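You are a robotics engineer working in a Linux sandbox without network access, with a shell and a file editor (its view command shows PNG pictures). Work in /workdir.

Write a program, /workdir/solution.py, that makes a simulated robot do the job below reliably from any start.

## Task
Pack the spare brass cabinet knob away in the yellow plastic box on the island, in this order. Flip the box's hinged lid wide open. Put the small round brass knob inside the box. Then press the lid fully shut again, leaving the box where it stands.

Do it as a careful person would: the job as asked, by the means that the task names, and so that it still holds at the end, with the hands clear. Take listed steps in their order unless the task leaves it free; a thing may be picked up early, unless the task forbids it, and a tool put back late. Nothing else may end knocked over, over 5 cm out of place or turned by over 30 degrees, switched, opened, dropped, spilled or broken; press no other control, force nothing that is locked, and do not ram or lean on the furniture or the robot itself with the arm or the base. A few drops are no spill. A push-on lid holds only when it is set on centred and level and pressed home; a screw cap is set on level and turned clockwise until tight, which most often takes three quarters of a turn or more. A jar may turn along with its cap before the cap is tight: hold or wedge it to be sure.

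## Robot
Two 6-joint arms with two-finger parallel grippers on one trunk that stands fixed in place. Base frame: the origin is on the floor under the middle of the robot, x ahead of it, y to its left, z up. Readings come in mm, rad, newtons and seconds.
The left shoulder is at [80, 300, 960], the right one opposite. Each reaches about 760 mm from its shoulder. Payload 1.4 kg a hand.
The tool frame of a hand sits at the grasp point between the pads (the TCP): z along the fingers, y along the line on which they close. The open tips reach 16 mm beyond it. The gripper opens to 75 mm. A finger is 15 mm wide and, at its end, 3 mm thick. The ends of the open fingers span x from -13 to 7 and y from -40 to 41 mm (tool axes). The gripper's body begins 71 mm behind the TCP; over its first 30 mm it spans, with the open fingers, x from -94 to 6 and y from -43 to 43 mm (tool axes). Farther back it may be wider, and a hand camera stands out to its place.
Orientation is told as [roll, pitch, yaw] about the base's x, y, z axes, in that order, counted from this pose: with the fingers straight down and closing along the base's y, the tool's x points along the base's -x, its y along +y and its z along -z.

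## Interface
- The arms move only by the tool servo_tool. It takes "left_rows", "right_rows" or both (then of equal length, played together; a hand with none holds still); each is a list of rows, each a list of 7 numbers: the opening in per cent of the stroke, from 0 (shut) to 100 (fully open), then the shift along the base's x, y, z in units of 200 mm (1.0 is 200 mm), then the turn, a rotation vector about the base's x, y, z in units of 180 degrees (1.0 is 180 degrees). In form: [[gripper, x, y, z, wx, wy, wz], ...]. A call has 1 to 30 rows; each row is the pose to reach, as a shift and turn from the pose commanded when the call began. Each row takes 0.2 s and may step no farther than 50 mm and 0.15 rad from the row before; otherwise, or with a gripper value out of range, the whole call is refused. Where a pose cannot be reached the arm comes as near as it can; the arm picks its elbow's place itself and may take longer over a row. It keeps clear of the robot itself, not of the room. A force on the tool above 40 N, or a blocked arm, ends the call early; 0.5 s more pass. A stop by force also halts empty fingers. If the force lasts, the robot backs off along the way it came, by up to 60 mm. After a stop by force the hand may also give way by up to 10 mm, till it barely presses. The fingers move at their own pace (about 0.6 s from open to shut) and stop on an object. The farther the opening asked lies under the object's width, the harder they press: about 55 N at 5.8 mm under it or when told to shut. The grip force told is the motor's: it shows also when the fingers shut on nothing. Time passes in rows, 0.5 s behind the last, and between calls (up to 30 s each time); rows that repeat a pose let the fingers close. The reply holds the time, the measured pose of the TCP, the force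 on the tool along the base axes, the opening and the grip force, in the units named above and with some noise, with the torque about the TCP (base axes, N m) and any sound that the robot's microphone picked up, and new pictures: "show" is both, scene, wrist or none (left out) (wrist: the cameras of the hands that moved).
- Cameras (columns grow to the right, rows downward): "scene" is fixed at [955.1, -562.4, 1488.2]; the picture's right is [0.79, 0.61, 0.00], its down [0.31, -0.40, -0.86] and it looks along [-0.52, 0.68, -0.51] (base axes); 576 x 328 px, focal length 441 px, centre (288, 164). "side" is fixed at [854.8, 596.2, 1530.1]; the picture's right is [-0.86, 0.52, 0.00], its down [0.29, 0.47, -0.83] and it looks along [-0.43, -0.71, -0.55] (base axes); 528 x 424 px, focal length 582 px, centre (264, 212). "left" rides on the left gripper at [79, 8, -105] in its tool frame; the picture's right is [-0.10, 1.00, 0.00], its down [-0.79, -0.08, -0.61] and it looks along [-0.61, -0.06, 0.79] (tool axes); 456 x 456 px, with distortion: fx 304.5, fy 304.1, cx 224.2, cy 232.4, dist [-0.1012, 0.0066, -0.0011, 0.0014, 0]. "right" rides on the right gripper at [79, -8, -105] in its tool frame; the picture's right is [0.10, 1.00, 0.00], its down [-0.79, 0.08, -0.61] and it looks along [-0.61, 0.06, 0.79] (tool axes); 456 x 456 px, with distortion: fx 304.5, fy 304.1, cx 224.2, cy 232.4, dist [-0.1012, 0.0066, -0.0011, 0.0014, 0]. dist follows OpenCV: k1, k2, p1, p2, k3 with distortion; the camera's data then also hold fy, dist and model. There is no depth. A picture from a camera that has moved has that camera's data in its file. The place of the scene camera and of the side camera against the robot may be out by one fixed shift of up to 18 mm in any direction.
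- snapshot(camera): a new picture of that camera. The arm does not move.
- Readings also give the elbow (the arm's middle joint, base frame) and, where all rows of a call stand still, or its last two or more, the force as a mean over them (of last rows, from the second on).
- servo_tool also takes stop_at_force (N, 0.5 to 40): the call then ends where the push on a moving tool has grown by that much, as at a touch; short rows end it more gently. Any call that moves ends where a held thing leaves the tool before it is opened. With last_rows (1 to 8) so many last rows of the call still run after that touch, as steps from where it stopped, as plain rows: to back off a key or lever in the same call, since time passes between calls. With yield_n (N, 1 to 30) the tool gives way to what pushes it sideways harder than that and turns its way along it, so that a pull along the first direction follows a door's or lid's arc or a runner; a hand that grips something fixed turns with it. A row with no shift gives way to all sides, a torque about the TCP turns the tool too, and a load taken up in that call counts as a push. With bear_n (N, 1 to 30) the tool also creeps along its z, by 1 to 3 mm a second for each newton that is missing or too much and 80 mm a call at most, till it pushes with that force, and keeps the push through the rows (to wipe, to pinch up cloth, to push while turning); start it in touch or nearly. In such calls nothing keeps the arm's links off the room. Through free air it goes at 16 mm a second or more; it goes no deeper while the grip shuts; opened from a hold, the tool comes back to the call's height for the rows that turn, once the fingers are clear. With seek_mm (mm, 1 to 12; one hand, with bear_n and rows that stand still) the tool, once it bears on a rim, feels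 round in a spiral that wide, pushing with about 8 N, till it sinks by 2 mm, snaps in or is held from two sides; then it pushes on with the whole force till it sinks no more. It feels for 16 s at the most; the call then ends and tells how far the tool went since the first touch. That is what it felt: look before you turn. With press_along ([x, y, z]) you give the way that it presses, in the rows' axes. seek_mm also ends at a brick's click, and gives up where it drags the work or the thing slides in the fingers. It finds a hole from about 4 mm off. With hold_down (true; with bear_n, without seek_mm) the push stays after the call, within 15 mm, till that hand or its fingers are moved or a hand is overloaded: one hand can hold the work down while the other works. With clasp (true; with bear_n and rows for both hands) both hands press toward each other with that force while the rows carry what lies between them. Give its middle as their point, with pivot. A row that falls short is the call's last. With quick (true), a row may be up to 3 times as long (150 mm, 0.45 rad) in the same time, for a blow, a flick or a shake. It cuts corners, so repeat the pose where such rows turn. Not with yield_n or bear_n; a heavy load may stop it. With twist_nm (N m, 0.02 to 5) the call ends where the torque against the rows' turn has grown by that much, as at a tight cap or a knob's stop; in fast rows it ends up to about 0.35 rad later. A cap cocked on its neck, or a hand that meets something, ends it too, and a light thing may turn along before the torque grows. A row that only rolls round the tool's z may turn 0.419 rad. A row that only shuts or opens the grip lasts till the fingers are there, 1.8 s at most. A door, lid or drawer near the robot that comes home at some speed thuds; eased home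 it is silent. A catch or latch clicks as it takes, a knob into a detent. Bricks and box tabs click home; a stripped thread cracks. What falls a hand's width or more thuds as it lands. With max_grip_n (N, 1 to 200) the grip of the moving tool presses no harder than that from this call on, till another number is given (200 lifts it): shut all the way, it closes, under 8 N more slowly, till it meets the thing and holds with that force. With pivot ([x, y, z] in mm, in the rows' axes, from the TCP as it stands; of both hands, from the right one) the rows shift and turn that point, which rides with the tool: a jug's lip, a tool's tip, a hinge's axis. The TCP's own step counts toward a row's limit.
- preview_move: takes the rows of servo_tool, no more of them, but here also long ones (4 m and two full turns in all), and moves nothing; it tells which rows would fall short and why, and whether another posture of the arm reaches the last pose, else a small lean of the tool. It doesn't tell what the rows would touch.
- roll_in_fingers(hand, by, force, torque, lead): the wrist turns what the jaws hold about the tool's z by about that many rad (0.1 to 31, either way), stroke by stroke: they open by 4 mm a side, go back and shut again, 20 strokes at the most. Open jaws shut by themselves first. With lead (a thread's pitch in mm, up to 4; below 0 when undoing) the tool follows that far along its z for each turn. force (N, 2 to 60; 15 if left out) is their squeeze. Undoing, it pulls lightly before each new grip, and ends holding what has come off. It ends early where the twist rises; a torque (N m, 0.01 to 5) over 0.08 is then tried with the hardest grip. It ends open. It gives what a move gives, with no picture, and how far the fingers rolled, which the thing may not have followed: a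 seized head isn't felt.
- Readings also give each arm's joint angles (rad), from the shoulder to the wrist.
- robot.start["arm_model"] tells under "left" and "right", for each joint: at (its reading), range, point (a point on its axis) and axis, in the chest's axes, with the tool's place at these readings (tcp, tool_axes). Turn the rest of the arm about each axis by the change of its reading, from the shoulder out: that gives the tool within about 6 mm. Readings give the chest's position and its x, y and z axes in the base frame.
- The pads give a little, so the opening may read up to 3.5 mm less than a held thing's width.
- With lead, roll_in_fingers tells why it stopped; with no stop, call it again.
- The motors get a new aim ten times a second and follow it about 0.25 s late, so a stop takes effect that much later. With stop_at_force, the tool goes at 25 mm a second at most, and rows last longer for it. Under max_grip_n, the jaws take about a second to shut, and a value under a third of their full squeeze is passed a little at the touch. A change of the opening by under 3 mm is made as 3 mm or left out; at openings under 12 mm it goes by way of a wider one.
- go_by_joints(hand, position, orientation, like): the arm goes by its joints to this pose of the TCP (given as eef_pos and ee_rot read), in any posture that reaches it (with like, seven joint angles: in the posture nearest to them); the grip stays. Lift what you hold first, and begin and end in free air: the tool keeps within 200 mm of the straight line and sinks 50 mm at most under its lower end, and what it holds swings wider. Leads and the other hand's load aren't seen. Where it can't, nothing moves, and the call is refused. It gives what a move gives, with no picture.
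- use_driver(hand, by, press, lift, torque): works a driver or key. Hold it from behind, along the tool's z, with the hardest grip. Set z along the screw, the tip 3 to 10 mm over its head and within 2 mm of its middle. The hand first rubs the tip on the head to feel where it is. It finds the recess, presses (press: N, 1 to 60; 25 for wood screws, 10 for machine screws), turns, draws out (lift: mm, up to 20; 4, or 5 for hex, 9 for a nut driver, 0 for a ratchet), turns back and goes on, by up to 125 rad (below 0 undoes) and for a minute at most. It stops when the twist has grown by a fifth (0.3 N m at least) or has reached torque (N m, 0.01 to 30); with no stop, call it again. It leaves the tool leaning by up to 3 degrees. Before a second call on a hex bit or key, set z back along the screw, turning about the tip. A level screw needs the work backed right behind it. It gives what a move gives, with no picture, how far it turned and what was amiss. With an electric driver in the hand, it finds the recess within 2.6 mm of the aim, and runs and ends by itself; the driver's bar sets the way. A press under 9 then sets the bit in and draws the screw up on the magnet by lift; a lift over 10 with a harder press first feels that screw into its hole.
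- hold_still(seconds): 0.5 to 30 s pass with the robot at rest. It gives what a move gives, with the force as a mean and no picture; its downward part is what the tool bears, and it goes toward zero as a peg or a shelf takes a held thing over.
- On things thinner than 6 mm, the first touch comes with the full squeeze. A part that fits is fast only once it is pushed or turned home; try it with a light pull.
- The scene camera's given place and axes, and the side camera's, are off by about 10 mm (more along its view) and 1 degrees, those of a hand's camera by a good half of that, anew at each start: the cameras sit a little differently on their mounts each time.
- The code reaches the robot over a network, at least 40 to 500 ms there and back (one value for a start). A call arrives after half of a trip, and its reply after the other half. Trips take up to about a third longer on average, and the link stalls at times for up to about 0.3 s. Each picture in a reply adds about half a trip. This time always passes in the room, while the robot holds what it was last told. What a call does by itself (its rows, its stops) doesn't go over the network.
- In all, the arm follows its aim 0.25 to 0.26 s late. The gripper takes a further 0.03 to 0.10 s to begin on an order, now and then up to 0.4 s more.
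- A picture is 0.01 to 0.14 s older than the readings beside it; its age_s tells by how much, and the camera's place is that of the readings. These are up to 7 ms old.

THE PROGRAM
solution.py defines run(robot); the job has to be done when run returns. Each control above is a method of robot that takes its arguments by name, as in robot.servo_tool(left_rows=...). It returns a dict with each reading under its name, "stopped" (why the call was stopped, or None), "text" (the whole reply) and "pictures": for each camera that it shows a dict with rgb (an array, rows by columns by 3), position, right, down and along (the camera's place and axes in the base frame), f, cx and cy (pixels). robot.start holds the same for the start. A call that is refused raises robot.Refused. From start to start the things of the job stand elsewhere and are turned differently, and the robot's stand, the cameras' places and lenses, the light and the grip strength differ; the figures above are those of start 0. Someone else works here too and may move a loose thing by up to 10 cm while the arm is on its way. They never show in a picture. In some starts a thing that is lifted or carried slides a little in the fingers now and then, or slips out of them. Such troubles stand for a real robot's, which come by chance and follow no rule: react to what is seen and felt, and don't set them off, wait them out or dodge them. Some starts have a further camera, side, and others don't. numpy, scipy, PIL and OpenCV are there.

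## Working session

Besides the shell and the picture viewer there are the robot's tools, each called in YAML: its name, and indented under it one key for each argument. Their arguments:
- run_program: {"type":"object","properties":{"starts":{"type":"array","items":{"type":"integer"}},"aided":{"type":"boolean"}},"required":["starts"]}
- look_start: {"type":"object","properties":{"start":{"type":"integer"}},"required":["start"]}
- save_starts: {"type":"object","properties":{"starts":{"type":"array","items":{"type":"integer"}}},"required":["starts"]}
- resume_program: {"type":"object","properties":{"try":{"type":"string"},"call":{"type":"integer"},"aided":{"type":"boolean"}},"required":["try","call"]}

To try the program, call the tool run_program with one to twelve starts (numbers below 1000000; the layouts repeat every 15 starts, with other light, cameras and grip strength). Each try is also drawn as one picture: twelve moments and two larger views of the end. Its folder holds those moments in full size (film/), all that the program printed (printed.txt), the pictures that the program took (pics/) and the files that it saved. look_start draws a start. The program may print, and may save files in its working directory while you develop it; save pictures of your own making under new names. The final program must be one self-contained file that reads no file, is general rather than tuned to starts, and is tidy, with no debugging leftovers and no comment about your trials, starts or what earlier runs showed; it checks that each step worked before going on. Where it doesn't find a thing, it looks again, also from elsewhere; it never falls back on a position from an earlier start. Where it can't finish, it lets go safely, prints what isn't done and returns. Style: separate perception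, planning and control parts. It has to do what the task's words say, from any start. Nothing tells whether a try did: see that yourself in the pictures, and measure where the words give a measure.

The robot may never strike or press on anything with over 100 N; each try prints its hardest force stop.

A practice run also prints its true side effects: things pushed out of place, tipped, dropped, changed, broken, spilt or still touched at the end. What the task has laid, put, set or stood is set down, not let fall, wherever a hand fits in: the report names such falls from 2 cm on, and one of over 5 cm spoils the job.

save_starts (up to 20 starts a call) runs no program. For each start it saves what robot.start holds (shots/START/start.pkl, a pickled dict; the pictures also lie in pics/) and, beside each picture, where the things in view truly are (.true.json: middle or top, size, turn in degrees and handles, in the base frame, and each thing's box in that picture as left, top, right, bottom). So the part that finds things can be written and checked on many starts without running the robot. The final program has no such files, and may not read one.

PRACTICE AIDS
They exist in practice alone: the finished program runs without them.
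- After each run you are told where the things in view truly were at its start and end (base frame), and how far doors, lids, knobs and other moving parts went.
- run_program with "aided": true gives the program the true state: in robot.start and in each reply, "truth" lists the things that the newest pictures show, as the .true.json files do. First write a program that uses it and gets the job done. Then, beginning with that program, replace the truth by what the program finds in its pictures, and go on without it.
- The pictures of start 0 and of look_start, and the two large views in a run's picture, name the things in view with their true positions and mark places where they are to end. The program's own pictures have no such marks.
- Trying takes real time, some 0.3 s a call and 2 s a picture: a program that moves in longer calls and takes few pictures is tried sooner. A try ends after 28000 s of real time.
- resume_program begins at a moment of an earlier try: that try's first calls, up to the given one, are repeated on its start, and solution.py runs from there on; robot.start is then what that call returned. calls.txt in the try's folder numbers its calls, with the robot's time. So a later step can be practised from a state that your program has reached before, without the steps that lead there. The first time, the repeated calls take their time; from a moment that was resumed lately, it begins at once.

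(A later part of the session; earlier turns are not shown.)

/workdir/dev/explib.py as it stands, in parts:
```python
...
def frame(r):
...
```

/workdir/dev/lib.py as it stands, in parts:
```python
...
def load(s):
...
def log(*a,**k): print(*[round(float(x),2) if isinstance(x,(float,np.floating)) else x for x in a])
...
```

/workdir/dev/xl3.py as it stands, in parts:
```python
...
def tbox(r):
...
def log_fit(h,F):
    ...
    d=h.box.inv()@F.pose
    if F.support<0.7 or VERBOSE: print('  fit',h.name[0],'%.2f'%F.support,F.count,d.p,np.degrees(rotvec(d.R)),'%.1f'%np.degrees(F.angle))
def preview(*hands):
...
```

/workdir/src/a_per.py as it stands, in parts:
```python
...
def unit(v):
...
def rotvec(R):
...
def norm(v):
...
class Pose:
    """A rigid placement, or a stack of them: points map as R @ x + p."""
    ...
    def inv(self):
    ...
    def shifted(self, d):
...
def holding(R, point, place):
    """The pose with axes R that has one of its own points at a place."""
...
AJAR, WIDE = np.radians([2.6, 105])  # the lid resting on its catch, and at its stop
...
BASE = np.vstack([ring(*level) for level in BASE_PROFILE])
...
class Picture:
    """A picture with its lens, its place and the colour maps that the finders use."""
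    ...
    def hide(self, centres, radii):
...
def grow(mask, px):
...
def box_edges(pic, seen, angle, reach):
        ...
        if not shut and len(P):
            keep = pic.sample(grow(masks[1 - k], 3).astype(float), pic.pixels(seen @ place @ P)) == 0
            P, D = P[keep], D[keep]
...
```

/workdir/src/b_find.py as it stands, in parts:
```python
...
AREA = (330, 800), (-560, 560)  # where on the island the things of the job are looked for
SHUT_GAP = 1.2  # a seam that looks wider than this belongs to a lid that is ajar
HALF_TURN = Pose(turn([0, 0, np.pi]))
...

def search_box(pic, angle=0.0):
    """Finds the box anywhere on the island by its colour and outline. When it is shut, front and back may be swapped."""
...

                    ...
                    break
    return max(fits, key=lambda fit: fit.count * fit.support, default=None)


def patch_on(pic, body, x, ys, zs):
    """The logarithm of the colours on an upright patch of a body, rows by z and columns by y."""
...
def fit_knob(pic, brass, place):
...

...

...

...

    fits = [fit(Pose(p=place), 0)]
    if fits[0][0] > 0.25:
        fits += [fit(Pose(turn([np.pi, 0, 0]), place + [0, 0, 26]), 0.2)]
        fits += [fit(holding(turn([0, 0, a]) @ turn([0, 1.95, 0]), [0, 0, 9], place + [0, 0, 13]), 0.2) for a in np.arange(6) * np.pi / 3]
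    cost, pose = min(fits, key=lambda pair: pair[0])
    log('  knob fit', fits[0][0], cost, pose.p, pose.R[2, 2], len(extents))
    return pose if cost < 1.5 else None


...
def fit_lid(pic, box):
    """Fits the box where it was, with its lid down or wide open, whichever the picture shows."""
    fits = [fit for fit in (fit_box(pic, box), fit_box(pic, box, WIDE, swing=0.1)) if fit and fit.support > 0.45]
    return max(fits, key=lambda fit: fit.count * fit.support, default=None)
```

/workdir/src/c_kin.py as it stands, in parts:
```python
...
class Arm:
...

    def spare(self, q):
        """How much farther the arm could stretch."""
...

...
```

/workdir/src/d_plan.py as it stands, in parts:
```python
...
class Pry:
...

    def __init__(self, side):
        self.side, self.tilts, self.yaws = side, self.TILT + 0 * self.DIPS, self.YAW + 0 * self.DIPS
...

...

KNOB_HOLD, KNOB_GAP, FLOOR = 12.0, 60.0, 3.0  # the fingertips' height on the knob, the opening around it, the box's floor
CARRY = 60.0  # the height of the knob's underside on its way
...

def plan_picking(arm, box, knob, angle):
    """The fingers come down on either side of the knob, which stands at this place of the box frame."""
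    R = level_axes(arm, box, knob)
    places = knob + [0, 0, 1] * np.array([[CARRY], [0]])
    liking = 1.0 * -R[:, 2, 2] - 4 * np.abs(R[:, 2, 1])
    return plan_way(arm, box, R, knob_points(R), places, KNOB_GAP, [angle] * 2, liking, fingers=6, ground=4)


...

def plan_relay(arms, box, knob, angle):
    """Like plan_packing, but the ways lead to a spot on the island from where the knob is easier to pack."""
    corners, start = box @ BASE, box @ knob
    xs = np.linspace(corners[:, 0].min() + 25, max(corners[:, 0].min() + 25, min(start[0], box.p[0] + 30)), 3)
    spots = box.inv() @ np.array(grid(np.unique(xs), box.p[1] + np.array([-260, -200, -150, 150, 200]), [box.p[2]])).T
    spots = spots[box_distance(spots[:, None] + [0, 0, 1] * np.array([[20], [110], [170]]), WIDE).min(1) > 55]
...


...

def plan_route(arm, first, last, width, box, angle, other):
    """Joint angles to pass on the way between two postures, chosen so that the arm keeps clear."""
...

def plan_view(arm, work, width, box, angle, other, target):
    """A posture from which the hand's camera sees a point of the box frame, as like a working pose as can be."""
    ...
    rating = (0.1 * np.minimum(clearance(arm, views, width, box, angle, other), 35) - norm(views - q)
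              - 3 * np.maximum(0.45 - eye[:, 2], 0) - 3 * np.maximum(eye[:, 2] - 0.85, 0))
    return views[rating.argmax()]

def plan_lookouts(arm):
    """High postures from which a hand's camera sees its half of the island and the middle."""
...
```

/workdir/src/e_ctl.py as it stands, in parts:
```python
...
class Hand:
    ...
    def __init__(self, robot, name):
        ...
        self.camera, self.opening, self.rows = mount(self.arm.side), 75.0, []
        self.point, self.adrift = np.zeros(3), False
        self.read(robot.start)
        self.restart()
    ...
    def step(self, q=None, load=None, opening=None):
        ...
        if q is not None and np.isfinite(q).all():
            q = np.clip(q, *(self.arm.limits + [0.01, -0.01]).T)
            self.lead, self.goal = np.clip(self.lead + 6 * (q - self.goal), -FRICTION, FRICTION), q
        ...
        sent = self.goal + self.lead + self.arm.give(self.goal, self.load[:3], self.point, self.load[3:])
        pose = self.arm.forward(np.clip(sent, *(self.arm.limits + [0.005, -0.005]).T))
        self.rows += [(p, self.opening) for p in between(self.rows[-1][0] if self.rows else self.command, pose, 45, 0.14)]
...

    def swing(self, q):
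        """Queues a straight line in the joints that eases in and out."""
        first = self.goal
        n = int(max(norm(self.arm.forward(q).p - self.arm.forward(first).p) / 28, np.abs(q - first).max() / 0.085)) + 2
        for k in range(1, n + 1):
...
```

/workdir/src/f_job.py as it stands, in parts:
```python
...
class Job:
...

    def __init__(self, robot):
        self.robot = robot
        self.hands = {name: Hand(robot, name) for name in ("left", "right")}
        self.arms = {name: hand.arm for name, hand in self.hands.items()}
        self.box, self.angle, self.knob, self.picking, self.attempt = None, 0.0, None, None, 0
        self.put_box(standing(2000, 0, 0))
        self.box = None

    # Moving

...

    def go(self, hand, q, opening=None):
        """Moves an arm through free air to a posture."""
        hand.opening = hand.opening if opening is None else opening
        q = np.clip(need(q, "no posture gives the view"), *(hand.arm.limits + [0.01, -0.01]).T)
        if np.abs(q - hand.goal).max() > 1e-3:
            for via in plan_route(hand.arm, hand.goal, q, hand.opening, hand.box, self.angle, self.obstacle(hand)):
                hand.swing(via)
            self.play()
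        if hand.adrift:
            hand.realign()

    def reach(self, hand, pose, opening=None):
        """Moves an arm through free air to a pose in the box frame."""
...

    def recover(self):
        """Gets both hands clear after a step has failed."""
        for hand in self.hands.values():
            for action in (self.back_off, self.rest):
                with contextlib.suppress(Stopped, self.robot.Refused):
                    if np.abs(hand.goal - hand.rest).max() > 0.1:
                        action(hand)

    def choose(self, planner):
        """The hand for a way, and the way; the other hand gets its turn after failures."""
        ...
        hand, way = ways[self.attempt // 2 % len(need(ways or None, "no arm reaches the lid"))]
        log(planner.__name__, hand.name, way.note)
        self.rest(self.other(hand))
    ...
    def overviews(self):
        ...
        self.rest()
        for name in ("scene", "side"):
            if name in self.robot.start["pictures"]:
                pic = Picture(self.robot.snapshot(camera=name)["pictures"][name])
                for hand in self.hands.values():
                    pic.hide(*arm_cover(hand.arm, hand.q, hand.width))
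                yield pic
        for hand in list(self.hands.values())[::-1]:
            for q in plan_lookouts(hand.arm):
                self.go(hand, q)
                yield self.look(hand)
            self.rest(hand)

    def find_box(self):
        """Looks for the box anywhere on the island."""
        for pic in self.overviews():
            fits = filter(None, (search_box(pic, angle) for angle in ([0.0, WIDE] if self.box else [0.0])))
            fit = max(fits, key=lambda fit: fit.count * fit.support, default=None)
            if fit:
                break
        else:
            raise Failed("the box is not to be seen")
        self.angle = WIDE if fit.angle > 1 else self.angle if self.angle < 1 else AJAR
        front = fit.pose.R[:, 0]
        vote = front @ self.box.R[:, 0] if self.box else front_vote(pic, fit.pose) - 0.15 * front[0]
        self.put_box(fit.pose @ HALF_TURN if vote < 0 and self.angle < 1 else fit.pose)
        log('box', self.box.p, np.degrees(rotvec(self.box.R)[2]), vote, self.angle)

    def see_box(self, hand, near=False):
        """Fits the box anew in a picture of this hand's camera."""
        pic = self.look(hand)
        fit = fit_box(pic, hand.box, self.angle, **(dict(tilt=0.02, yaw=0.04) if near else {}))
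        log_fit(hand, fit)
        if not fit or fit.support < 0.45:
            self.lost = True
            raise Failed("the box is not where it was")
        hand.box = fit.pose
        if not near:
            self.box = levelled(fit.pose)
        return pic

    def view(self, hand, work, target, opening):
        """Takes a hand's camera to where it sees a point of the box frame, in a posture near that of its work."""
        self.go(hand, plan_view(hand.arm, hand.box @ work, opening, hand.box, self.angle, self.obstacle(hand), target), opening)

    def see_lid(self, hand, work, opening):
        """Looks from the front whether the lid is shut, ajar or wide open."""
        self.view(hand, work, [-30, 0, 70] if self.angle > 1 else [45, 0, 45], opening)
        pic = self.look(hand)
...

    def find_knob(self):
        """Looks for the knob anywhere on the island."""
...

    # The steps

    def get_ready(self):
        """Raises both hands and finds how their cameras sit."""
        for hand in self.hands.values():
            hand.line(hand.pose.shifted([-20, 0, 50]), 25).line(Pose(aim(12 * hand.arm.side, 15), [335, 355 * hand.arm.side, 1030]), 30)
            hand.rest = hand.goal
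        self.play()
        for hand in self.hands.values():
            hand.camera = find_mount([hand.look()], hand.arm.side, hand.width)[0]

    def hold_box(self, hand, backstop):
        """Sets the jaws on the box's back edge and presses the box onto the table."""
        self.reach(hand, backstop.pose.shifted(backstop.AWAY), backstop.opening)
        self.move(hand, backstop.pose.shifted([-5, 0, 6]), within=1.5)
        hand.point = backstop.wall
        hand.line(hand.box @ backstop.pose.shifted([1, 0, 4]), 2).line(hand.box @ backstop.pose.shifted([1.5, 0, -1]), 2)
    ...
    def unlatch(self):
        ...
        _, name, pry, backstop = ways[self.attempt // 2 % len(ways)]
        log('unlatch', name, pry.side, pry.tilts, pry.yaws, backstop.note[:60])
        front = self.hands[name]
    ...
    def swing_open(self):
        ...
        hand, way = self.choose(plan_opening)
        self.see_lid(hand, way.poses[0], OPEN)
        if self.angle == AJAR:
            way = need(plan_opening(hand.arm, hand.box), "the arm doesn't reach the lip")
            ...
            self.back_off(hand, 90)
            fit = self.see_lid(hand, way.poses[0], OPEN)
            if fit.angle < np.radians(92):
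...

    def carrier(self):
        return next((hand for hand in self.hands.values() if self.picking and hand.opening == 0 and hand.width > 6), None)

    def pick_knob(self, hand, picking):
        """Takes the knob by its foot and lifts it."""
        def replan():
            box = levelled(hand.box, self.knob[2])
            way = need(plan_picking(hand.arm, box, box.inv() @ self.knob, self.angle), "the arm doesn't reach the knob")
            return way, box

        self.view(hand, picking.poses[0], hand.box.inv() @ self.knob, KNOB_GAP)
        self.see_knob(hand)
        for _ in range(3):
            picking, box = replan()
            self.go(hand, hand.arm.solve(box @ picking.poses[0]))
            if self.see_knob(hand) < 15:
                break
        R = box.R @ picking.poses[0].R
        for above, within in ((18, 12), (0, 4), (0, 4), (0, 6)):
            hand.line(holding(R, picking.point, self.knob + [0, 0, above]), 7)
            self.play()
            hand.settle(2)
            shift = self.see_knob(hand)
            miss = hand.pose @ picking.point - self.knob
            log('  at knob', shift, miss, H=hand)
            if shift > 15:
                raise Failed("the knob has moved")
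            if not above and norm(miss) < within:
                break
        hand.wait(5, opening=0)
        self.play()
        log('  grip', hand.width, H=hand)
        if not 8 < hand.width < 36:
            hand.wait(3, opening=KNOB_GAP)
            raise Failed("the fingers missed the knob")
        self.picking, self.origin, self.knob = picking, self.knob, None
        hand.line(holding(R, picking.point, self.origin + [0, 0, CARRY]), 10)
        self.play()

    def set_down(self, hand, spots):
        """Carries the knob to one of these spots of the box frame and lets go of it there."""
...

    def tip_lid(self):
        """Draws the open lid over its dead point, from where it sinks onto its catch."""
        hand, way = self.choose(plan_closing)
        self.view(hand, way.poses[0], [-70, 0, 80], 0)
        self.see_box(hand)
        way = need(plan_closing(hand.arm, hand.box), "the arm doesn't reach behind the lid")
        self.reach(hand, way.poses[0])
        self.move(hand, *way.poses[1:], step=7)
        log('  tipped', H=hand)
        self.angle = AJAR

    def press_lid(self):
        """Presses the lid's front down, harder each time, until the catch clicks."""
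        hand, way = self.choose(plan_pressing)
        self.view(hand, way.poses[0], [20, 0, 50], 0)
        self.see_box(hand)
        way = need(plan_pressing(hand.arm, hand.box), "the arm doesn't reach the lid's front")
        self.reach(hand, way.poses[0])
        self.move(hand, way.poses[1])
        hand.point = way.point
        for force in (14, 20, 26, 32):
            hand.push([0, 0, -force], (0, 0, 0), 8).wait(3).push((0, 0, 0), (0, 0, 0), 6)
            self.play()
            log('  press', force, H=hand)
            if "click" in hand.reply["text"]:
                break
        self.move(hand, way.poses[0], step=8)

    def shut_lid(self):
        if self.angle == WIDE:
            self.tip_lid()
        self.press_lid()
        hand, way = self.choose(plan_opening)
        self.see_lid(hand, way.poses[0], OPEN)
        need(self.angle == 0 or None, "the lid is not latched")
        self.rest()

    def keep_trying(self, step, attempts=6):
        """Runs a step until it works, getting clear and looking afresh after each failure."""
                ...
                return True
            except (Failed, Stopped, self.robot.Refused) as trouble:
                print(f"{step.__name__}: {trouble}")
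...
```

View /workdir/dev/m.png

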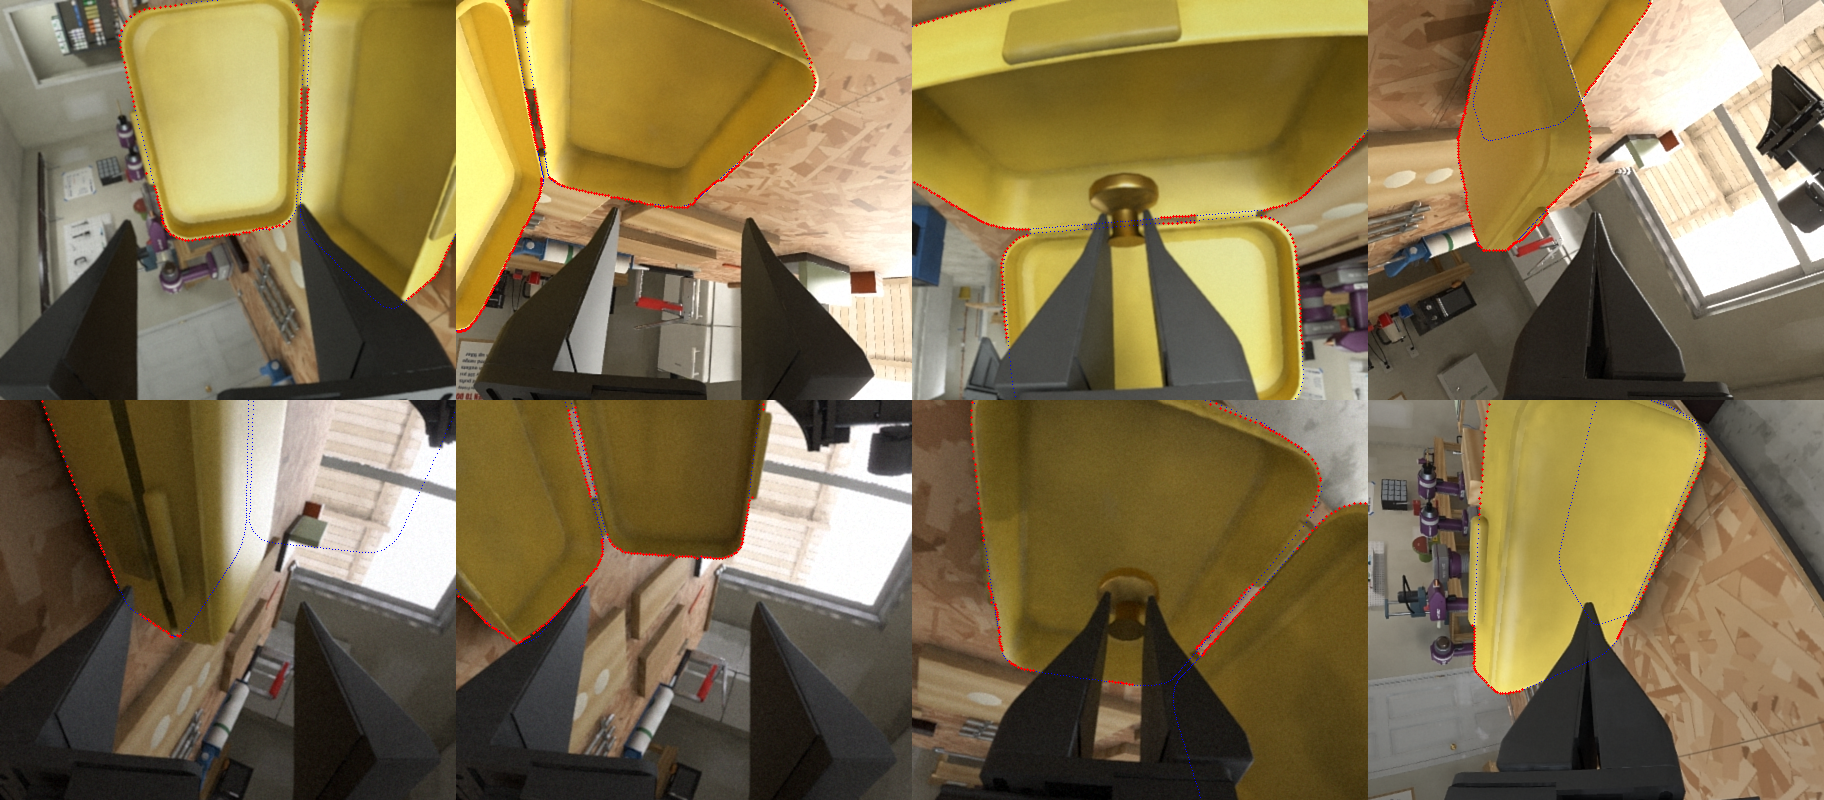

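```bash
cd /workdir && python - <<'EOF'
def sub(path,pairs):
    s=open(path).read()
    for a,b in pairs:
        assert s.count(a)==1,(s.count(a),a)
        s=s.replace(a,b)
    open(path,'w').write(s)
sub('src/a_per.py',[("grow(masks[1 - k], 3).astype(float)","grow(masks[1 - k], 3 + (angle > 1) * 7 * pic.f[0] / norm(seen.p)).astype(float)")])
sub('src/b_find.py',[("SHUT_GAP = 1.2","SHUT_GAP = 1.35"),("return pose if cost < 1.5 else None","return pose if cost < 0.8 else None"),
("if fits[0][0] > 0.25:","if fits[0][0] > 0.2:"),("place + [0, 0, 26]), 0.2)]","place + [0, 0, 26]), 0.15)]"),("place + [0, 0, 13]), 0.2) for","place + [0, 0, 13]), 0.15) for")])
s=open('src/d_plan.py').read()
a=s.index('def plan_route');b=s.index('def plan_view')
s=s[:a]+'''def plan_route(arm, first, last, width, box, angle, other, edge=-np.inf):
    """Joint angles to pass on the way between two postures, so that the arm keeps clear and the fingers beyond x = edge."""
    def raised(q, by):
        pose = arm.forward(q)
        return arm.within(arm.solve(pose.shifted(by[1] * unit((arm.points[0] - pose.p) * [1, 1, 0]) + [0, 0, by[0]])))

    def rate(route):
        path = np.vstack([np.linspace(a, b, 12) for a, b in zip(route, route[1:])])
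        clear, places = clearance(arm, path, width, box, angle, other), arm.forward(path) @ np.array([0, 0, 16.0])
        travel = np.r_[0, np.cumsum(norm(np.diff(places, axis=0)))]
        wanted = np.minimum(np.minimum(clear[0] + 0.2 * travel, clear[-1] + 0.2 * (travel[-1] - travel)), 40)
        outside = max(min(edge, places[0, 0], places[-1, 0]) - places[:, 0].min(), 0)
        return min((clear - wanted).min() + 3, 0) - 0.004 * travel[-1] - 0.3 * len(route) - 0.3 * outside

    lifts = [(50, 0), (10, 80), (100, 0), (100, 80), (170, 0), (170, 70), (170, 160)]
    starts, ends = ([[]] + [[raised(q, by)] for by in lifts] for q in (first, last))
    return max(([first] + a + b + [last] for a in starts for b in ends), key=rate)[1:]


'''+s[b:]
s=s.replace('''def plan_picking(arm, box, knob, angle):
    """The fingers come down on either side of the knob, which stands at this place of the box frame."""
    R = level_axes(arm, box, knob)
    places = knob + [0, 0, 1] * np.array([[CARRY], [0]])
    liking = 1.0 * -R[:, 2, 2] - 4 * np.abs(R[:, 2, 1])
    return plan_way(arm, box, R, knob_points(R), places, KNOB_GAP, [angle] * 2, liking, fingers=6, ground=4)
''','''def plan_picking(arm, box, knob, angle):
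    """The fingers come down on either side of the knob, which stands at this place of the box frame."""
    R = level_axes(arm, box, knob)
    places = knob + [0, 0, 1] * np.array([[CARRY], [30], [0]])
    liking = 1.0 * -R[:, 2, 2] - 4 * np.abs(R[:, 2, 1])
    return plan_way(arm, box, R, knob_points(R), places, KNOB_GAP, [angle] * 3, liking, fingers=5, ground=4)
''').replace("12.0, 60.0, 3.0","12.0, 48.0, 3.0")
open('src/d_plan.py','w').write(s)
sub('src/c_kin.py',[('''    def spare(self, q):''','''    def within(self, q, margin=0.01):
        return np.clip(q, self.limits[:, 0] + margin, self.limits[:, 1] - margin)

    def spare(self, q):''')])
sub('src/e_ctl.py',[("q = np.clip(q, *(self.arm.limits + [0.01, -0.01]).T)","q = self.arm.within(q)"),
("np.clip(sent, *(self.arm.limits + [0.005, -0.005]).T)","self.arm.within(sent, 0.005)"),
("def swing(self, q):","def swing(self, q, pace=1.0):"),
("np.abs(q - first).max() / 0.085)) + 2","np.abs(q - first).max() / 0.085) / pace) + 2")])
s=open('src/f_job.py').read()
def rep(name,nxt,new):
    global s
    a=s.index('    def '+name+'(');b=s.index(nxt,a+10)
    s=s[:a]+new+'\n'+s[b:]
rep('__init__','    # Moving','''    def __init__(self, robot):
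        self.robot, self.attempt = robot, 0
        self.hands = {name: Hand(robot, name) for name in ("left", "right")}
        self.arms = {name: hand.arm for name, hand in self.hands.items()}
        self.box, self.angle, self.edge = None, 0.0, None
        self.knob, self.grasp, self.origin, self.no_knob_at = None, None, None, []
''')
rep('go','    def reach','''    def go(self, hand, q, opening=None):
        """Moves an arm through free air to a posture. A held knob goes slowly and stays over the island."""
        hand.opening = hand.opening if opening is None else opening
        q, laden = hand.arm.within(need(q, "no posture gives the view")), hand is self.carrier()
        if np.abs(q - hand.goal).max() > 1e-3:
            for via in plan_route(hand.arm, hand.goal, q, hand.opening, hand.box, self.angle, self.obstacle(hand),
                                  self.edge + 60 if laden else -np.inf):
                hand.swing(via, 0.6 if laden else 1)
            self.play()
        if hand.adrift:
            hand.realign()
''')
rep('recover','    def choose','''    def recover(self):
        """Gets both hands clear after a step has failed; a held knob goes back to where it was taken."""
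        for hand in self.hands.values():
            for action in (self.back_off, self.put_back, self.rest):
                with contextlib.suppress(*self.troubles):
                    if np.abs(hand.goal - hand.rest).max() > 0.1 and (action == self.put_back or hand is not self.carrier()):
                        action(hand)
''')
rep('find_box','    def view','''    def find_box(self):
        """Looks for the box anywhere on the island, and then once more from the nearer hand."""
        for pic in self.overviews():
            fit = best_fit(search_box(pic, angle) for angle in ([0.0, WIDE] if self.box else [0.0]))
            if fit:
                break
        else:
            raise Failed("the box is not to be seen")
        self.angle = WIDE if fit.angle > 1 else min(self.angle, AJAR)
        vote = fit.pose.R[:, 0] @ self.box.R[:, 0] if self.box else front_vote(pic, fit.pose) - 0.15 * fit.pose.R[0, 0]
        self.put_box(fit.pose @ HALF_TURN if vote < 0 and self.angle < 1 else fit.pose)
        log_box('box', self.box, self.hands['left'], vote, self.angle)
        hand = self.hands["left" if self.box.p[1] > 0 else "right"]
        self.go(hand, plan_lookout(hand.arm, np.degrees(np.arctan2(*(self.box.p - hand.arm.points[0])[1::-1]))))
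        with contextlib.suppress(Failed):
            self.check_front(hand, self.see_box(hand))
            self.put_box(hand.box)
        log_box('box2', self.box, hand)

    def see_box(self, hand, near=False):
        """Fits the box anew in a picture of this hand's camera."""
        pic = self.look(hand)
        fit = fit_box(pic, hand.box, self.angle, **(dict(tilt=0.02, yaw=0.04) if near else {}))
        if not near and not (fit and fit.support > 0.6):
            fit = best_fit([fit, search_box(pic, self.angle)])
        log_fit(hand, fit)
        pose = need(best_fit([fit]), "the box is not where it was").pose
        hand.box = pose if pose.R[:, 0] @ hand.box.R[:, 0] > 0 else pose @ HALF_TURN
        if norm((hand.box.p - self.box.p)[:2]) > 20 and not self.other(hand).load.any():
            self.box = self.other(hand).box = levelled(hand.box)
        return pic
''')
rep('find_knob','    # The steps','''    def in_box(self, place):
        return self.angle > 1 and outside_wall(self.box.inv() @ place) < 0

    def knob_in(self, pic, box, inside, near=None):
        """Where the fingers have to go for the knob that a picture shows inside or outside the box, or None."""
        brass = brassiness(pic, box, self.angle, inside)
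        peaks = search_knob(pic, brass, TABLE_Z + FLOOR if near is None else near[2])
        log('  peaks', [(round(float(a), 2), p) for a, p in peaks[:2]]) if near is None else None
        if norm(pic.place.p - box.p) > 650:
            places = [place for strength, place in peaks if strength > 0.25]
            return next((place for place in places if all(norm(place - wrong) > 5 for wrong in self.no_knob_at)), None)
        places = [place for strength, place in peaks[:4] if strength > (0.12 if inside else 0.2)]
        for place in places if near is None else sorted(places, key=lambda place: norm(place - near)) + [near]:
            pose = fit_knob(pic, brass, place)
            if pose:
                return np.r_[(pose @ [0, 0, 7])[:2], (pose @ KNOB)[:, 2].min() - 5 * (abs(pose.R[2, 2]) < 0.8)]

    def look_inside(self):
        """Looks into the open box for the knob, from one side after the other."""
        for hand in sorted(self.hands.values(), key=lambda hand: norm(self.box.p - hand.arm.points[0])):
            picking = plan_picking(hand.arm, self.box, np.zeros(3), WIDE)
            if picking:
                self.rest(self.other(hand))
                self.go(hand, plan_view(hand.arm, self.box @ picking.poses[0], OPEN, self.box, WIDE, self.obstacle(hand), [0, 0, 10], 0.8), OPEN)
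                place = self.knob_in(self.see_box(hand), hand.box, True)
                if place is not None:
                    return place

    def find_knob(self):
        """Looks for the knob on the island and in the box."""
        for k, pic in enumerate(self.overviews()):
            fit = search_box(pic, self.angle)
            place = self.knob_in(pic, fit.pose if fit else self.box, False)
            if place is None and k == len(self.fixed) - 1 and self.angle > 1:
                place = self.look_inside()
                self.rest()
            if place is not None:
                return place
        raise Failed("the knob is not to be seen")

    def see_knob(self, hand):
        """Places the knob anew from a picture of this hand's camera, and tells how far that is from where it was thought."""
        expected, self.knob = self.knob, self.knob_in(self.look(hand), hand.box, self.in_box(self.knob), self.knob)
        if self.knob is None:
            self.no_knob_at.append(expected)
            raise Failed("the knob is not where it was")
        return norm(self.knob - expected)
''')
s=s.replace('''        for name in ("scene", "side"):
            if name in self.robot.start["pictures"]:
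                pic = Picture(self.robot.snapshot(camera=name)["pictures"][name])
                for hand in self.hands.values():
                    pic.hide(*arm_cover(hand.arm, hand.q, hand.width))
                yield pic
        for hand in list(self.hands.values())[::-1]:
            for q in plan_lookouts(hand.arm):
                self.go(hand, q)
''','''        for name in self.fixed:
            pic = Picture(self.robot.snapshot(camera=name)["pictures"][name])
            for hand in self.hands.values():
                pic.hide(*arm_cover(hand.arm, hand.q, hand.width))
            yield pic
        for hand in list(self.hands.values())[::-1]:
            for heading in (5, -25, -50):
                self.go(hand, plan_lookout(hand.arm, heading * hand.arm.side))
''')
s=s.replace('''        self.box, self.angle, self.edge = None''','''        self.fixed = [name for name in ("scene", "side") if name in robot.start["pictures"]]
        self.troubles = Failed, Stopped, robot.Refused
        self.box, self.angle, self.edge = None''')
rep('get_ready','    def hold_box','''    def get_ready(self):
        """Raises both hands, and finds how their cameras sit and where the island begins."""
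        for hand in self.hands.values():
            hand.line(hand.pose.shifted([-20, 0, 50]), 25).line(hand.arm.forward(hand.rest), 30)
        self.play()
        edges = []
        for hand in self.hands.values():
            pic = hand.look()
            hand.camera = find_mount([pic], hand.arm.side, hand.width)[0]
            pic.place, pic.hidden = hand.pose @ hand.camera, gripper_mask(pic, hand.camera, hand.width)
            edges.append(find_edge(pic))
        log('edges', edges)
        self.edge = max(filter(None, edges), default=np.inf)
''')
rep('carrier','    def tip_lid','''    def carrier(self):
        return next((hand for hand in self.hands.values() if self.grasp and hand.opening == 0 and hand.width > 6), None)

    def pick_knob(self, hand, picking):
        """Takes the knob by its foot and lifts it."""
        self.rest(self.other(hand))
        self.view(hand, picking.poses[0], [-20, 0, 50], KNOB_GAP)
        self.see_box(hand)
        self.view(hand, picking.poses[0], hand.box.inv() @ self.knob, KNOB_GAP)
        self.see_knob(hand)
        for _ in range(3):
            box = levelled(hand.box, self.knob[2] - FLOOR * self.in_box(self.knob))
            picking = need(plan_picking(hand.arm, box, box.inv() @ self.knob, self.angle), "the arm doesn't reach the knob")
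            self.go(hand, hand.arm.solve(box @ picking.poses[0]))
            if self.see_knob(hand) < 15:
                break
        R = box.R @ picking.poses[0].R
        for above, within in ((18, 0), (0, 4), (0, 4), (0, 6)):
            hand.line(holding(R, picking.point, self.knob + [0, 0, above]), 7)
            self.play()
            hand.settle(2)
            shift = self.see_knob(hand)
            miss = hand.pose @ picking.point - self.knob
            log('  at knob', shift, miss, H=hand)
            if shift > 15:
                raise Failed("the knob has moved")
            if norm(miss) < within:
                break
        hand.wait(5, opening=0)
        self.grasp, self.origin, self.knob = picking, self.knob, None
        self.play()
        log('  grip', hand.width, H=hand)
        if not 8 < hand.width < 36:
            hand.wait(3, opening=KNOB_GAP)
            self.play()
            raise Failed("the fingers missed the knob")
        hand.line(holding(R, picking.point, self.origin + [0, 0, CARRY]), 10)
        self.play()

    def set_down(self, hand, spots):
        """Carries the knob to the best of these spots of the box frame and lets go of it there."""
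        way = need(plan_placing(hand.arm, hand.box, self.grasp, spots, self.angle), "the arm doesn't reach the place")
        log('place', way.note[:56])
        self.reach(hand, way.poses[0])
        if spots is FLOOR_SPOTS:
            self.see_box(hand, near=True)
        self.move(hand, *way.poses, step=7, within=2.5)
        log('  down', hand.width, H=hand)
        need(self.carrier(), "the knob has slipped out")
        hand.wait(4, opening=max(hand.width + 14, 35))
        self.grasp, self.knob = None, hand.box @ way.places[-1]
        self.move(hand, way.poses[0], step=10)

    def put_back(self, hand):
        if hand is self.carrier():
            self.set_down(hand, hand.box.inv() @ self.origin[None])

    def ready_knob(self):
        """Finds the knob, and sets it nearer if it can't well be taken from where it lies into the open box."""
        self.knob = self.find_knob() if self.knob is None else self.knob
        knob = (self.box.inv() @ self.knob) * [1, 1, 0]
        plan = plan_packing(self.arms, self.box, knob)
        if plan[0] < 1 and not self.in_box(self.knob):
            rating, name, picking, placing = plan_relay(self.arms, self.box, knob, self.angle, self.edge)
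            log('relay', plan[0], rating, name)
            if rating > plan[0] + 0.3:
                hand, spot = self.hands[name], self.box @ placing.places[-1]
                self.pick_knob(hand, picking)
                self.set_down(hand, hand.box.inv() @ np.r_[spot[:2], self.origin[2]][None])
                self.see_knob(hand)
                plan = plan_packing(self.arms, self.box, (self.box.inv() @ self.knob) * [1, 1, 0])
        return plan

    def pack_knob(self):
        """Sets the knob on the open box's floor. One that has fallen in is set down anew, if the fingers fit round it."""
        if self.angle < 1:
            self.open_lid()
        _, name, picking, _ = self.ready_knob()
        if self.in_box(self.knob) and (not name or self.attempt > 3):
            return
        hand = self.hands[need(name, "no arm reaches the knob")]
        log('pack', name, picking.note[:56])
        self.pick_knob(hand, picking)
        self.set_down(hand, FLOOR_SPOTS)
        self.see_knob(hand)
''')
rep('tip_lid','    def keep_trying','''    def tip_lid(self):
        """Draws the open lid over its dead point, from where it sinks onto its catch."""
        hand, way = self.choose(plan_closing)
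        self.view(hand, way.poses[0], [-70, 0, 80], 0)
        self.see_box(hand)
        way = need(plan_closing(hand.arm, hand.box), "the arm doesn't reach behind the lid")
        self.reach(hand, way.poses[0])
        self.move(hand, *way.poses[1:], step=7)
        log('  tipped', H=hand)
        self.back_off(hand, 60)

    def press_lid(self, hand):
        """Presses the lid's front down, harder each time, until the catch clicks."""
        way = need(plan_pressing(hand.arm, hand.box), "the arm doesn't reach the lid's front")
        self.reach(hand, way.poses[0])
        self.move(hand, way.poses[1])
        hand.point = way.point
        for force in (16, 21, 26, 31, 36):
            hand.push([0, 0, -force], (0, 0, 0), 8).wait(3).push((0, 0, 0), (0, 0, 0), 6)
            self.play()
            log('  press', force, H=hand)
            if "click" in hand.reply["text"]:
                break
        self.move(hand, way.poses[0], step=8)

    def shut_lid(self):
        if self.angle == WIDE:
            self.tip_lid()
        hand, way = self.choose(plan_pressing)
        self.see_lid(hand, way.poses[0], [20, 0, 50], 0)
        need(self.angle < 1 or None, "the lid has stayed open")
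        self.press_lid(hand)
        hand, way = self.choose(plan_opening)
        self.see_lid(hand, way.poses[0], [45, 0, 45], OPEN)
        need(self.angle == 0 or None, "the lid is not latched")
        self.rest()
''')
s=s.replace('''    def see_lid(self, hand, work, opening):''','''    def see_lid(self, hand, work, target, opening):''').replace("self.view(hand, work, [-30, 0, 70] if self.angle > 1 else [45, 0, 45], opening)","self.view(hand, work, target, opening)")
s=s.replace("        self.see_lid(hand, way.poses[0], OPEN)\n","        self.see_lid(hand, way.poses[0], [45, 0, 45], OPEN)\n").replace("fit = self.see_lid(hand, way.poses[0], OPEN)","fit = self.see_lid(hand, way.poses[0], [-30, 0, 70], OPEN)")
s=s.replace("except (Failed, Stopped, self.robot.Refused) as trouble","except self.troubles as trouble")
open('src/f_job.py','w').write(s)
sub('src/e_ctl.py',[("        self.point, self.adrift = np.zeros(3), False\n","        self.point, self.adrift, self.box = np.zeros(3), False, Pose(p=(0, 0, -TABLE_Z))\n        self.rest = self.arm.solve(Pose(aim(12 * self.arm.side, 15), [335, 355 * self.arm.side, 1030]))\n")])
s=open('src/d_plan.py').read()
s=s[:s.index('def plan_lookouts')]+'''def plan_lookout(arm, heading):
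    """A high posture from which a hand's camera overlooks the island in this direction (degrees)."""
    return arm.solve(Pose(aim(heading, 24), arm.points[0] * [1, 1, 0] + about([0, 0, 1], np.array(heading)) @ [250, 0, 1100]))
'''
s=s.replace("def plan_view(arm, work, width, box, angle, other, target):","def plan_view(arm, work, width, box, angle, other, target, steep=0.45):")
s=s.replace("3 * np.maximum(0.45 - eye[:, 2], 0) - 3 * np.maximum(eye[:, 2] - 0.85, 0))","3 * np.maximum(steep - eye[:, 2], 0) - 3 * np.maximum(eye[:, 2] - steep - 0.4, 0))")
s=s.replace("def plan_relay(arms, box, knob, angle):","def plan_relay(arms, box, knob, angle, edge):")
s=s.replace("""    corners, start = box @ BASE, box @ knob
    xs = np.linspace(corners[:, 0].min() + 25, max(corners[:, 0].min() + 25, min(start[0], box.p[0] + 30)), 3)
    spots = box.inv() @ np.array(grid(np.unique(xs), box""","""    xs = min(edge + 70, box.p[0]) + np.array([0, 45, 90])
    spots = box.inv() @ np.array(grid(xs, box""")
open('src/d_plan.py','w').write(s)
sub('src/b_find.py',[("""    fits = [fit for fit in (fit_box(pic, box), fit_box(pic, box, WIDE, swing=0.1)) if fit and fit.support > 0.45]
    return max(fits, key=lambda fit: fit.count * fit.support, default=None)
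""","""    return best_fit([fit_box(pic, box), fit_box(pic, box, WIDE, swing=0.1)])
"""),("""    return max(fits, key=lambda fit: fit.count * fit.support, default=None)


def patch_on""","""    return best_fit(fits)


def patch_on"""),("def search_box(","""def best_fit(fits):
    return max((fit for fit in fits if fit and fit.support > 0.45), key=lambda fit: fit.count * fit.support ** 2, default=None)


def search_box(""")])
EOF
cat >> dev/xl3.py <<'EOF'
def log_box(tag,b,h,*a):
    try:
        t=tbox(h.reply);e=t.inv()@b;log(tag,(b.p-t.p)[:2],np.degrees(rotvec(e.R)[2]),*a)
    except KeyError: log(tag,b.p,*a)
EOF
sed -i "s/    log('  knob fit', fits/    VERBOSE and log('  knob fit', fits/" src/b_find.py; echo "VERBOSE=1" >> dev/lib.py
sed -i 's/if F.support<0.7 or/if F.support<0.62 or/' dev/xl3.py
sed -i "s/log('unlatch', name, pry.side, pry.tilts, pry.yaws, backstop.note\[:60\])/log('unlatch', name, pry.side, pry.tilts[3], pry.yaws[3], backstop.note[:48])/; s/log(planner.__name__, hand.name, way.note)/log(planner.__name__, hand.name, way.note[:54])/" src/f_job.py
sh dev/mk.sh full && python -c "import solution" && python -m pyflakes solution.py 2>/dev/null | head
```

```text
(no output)
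```

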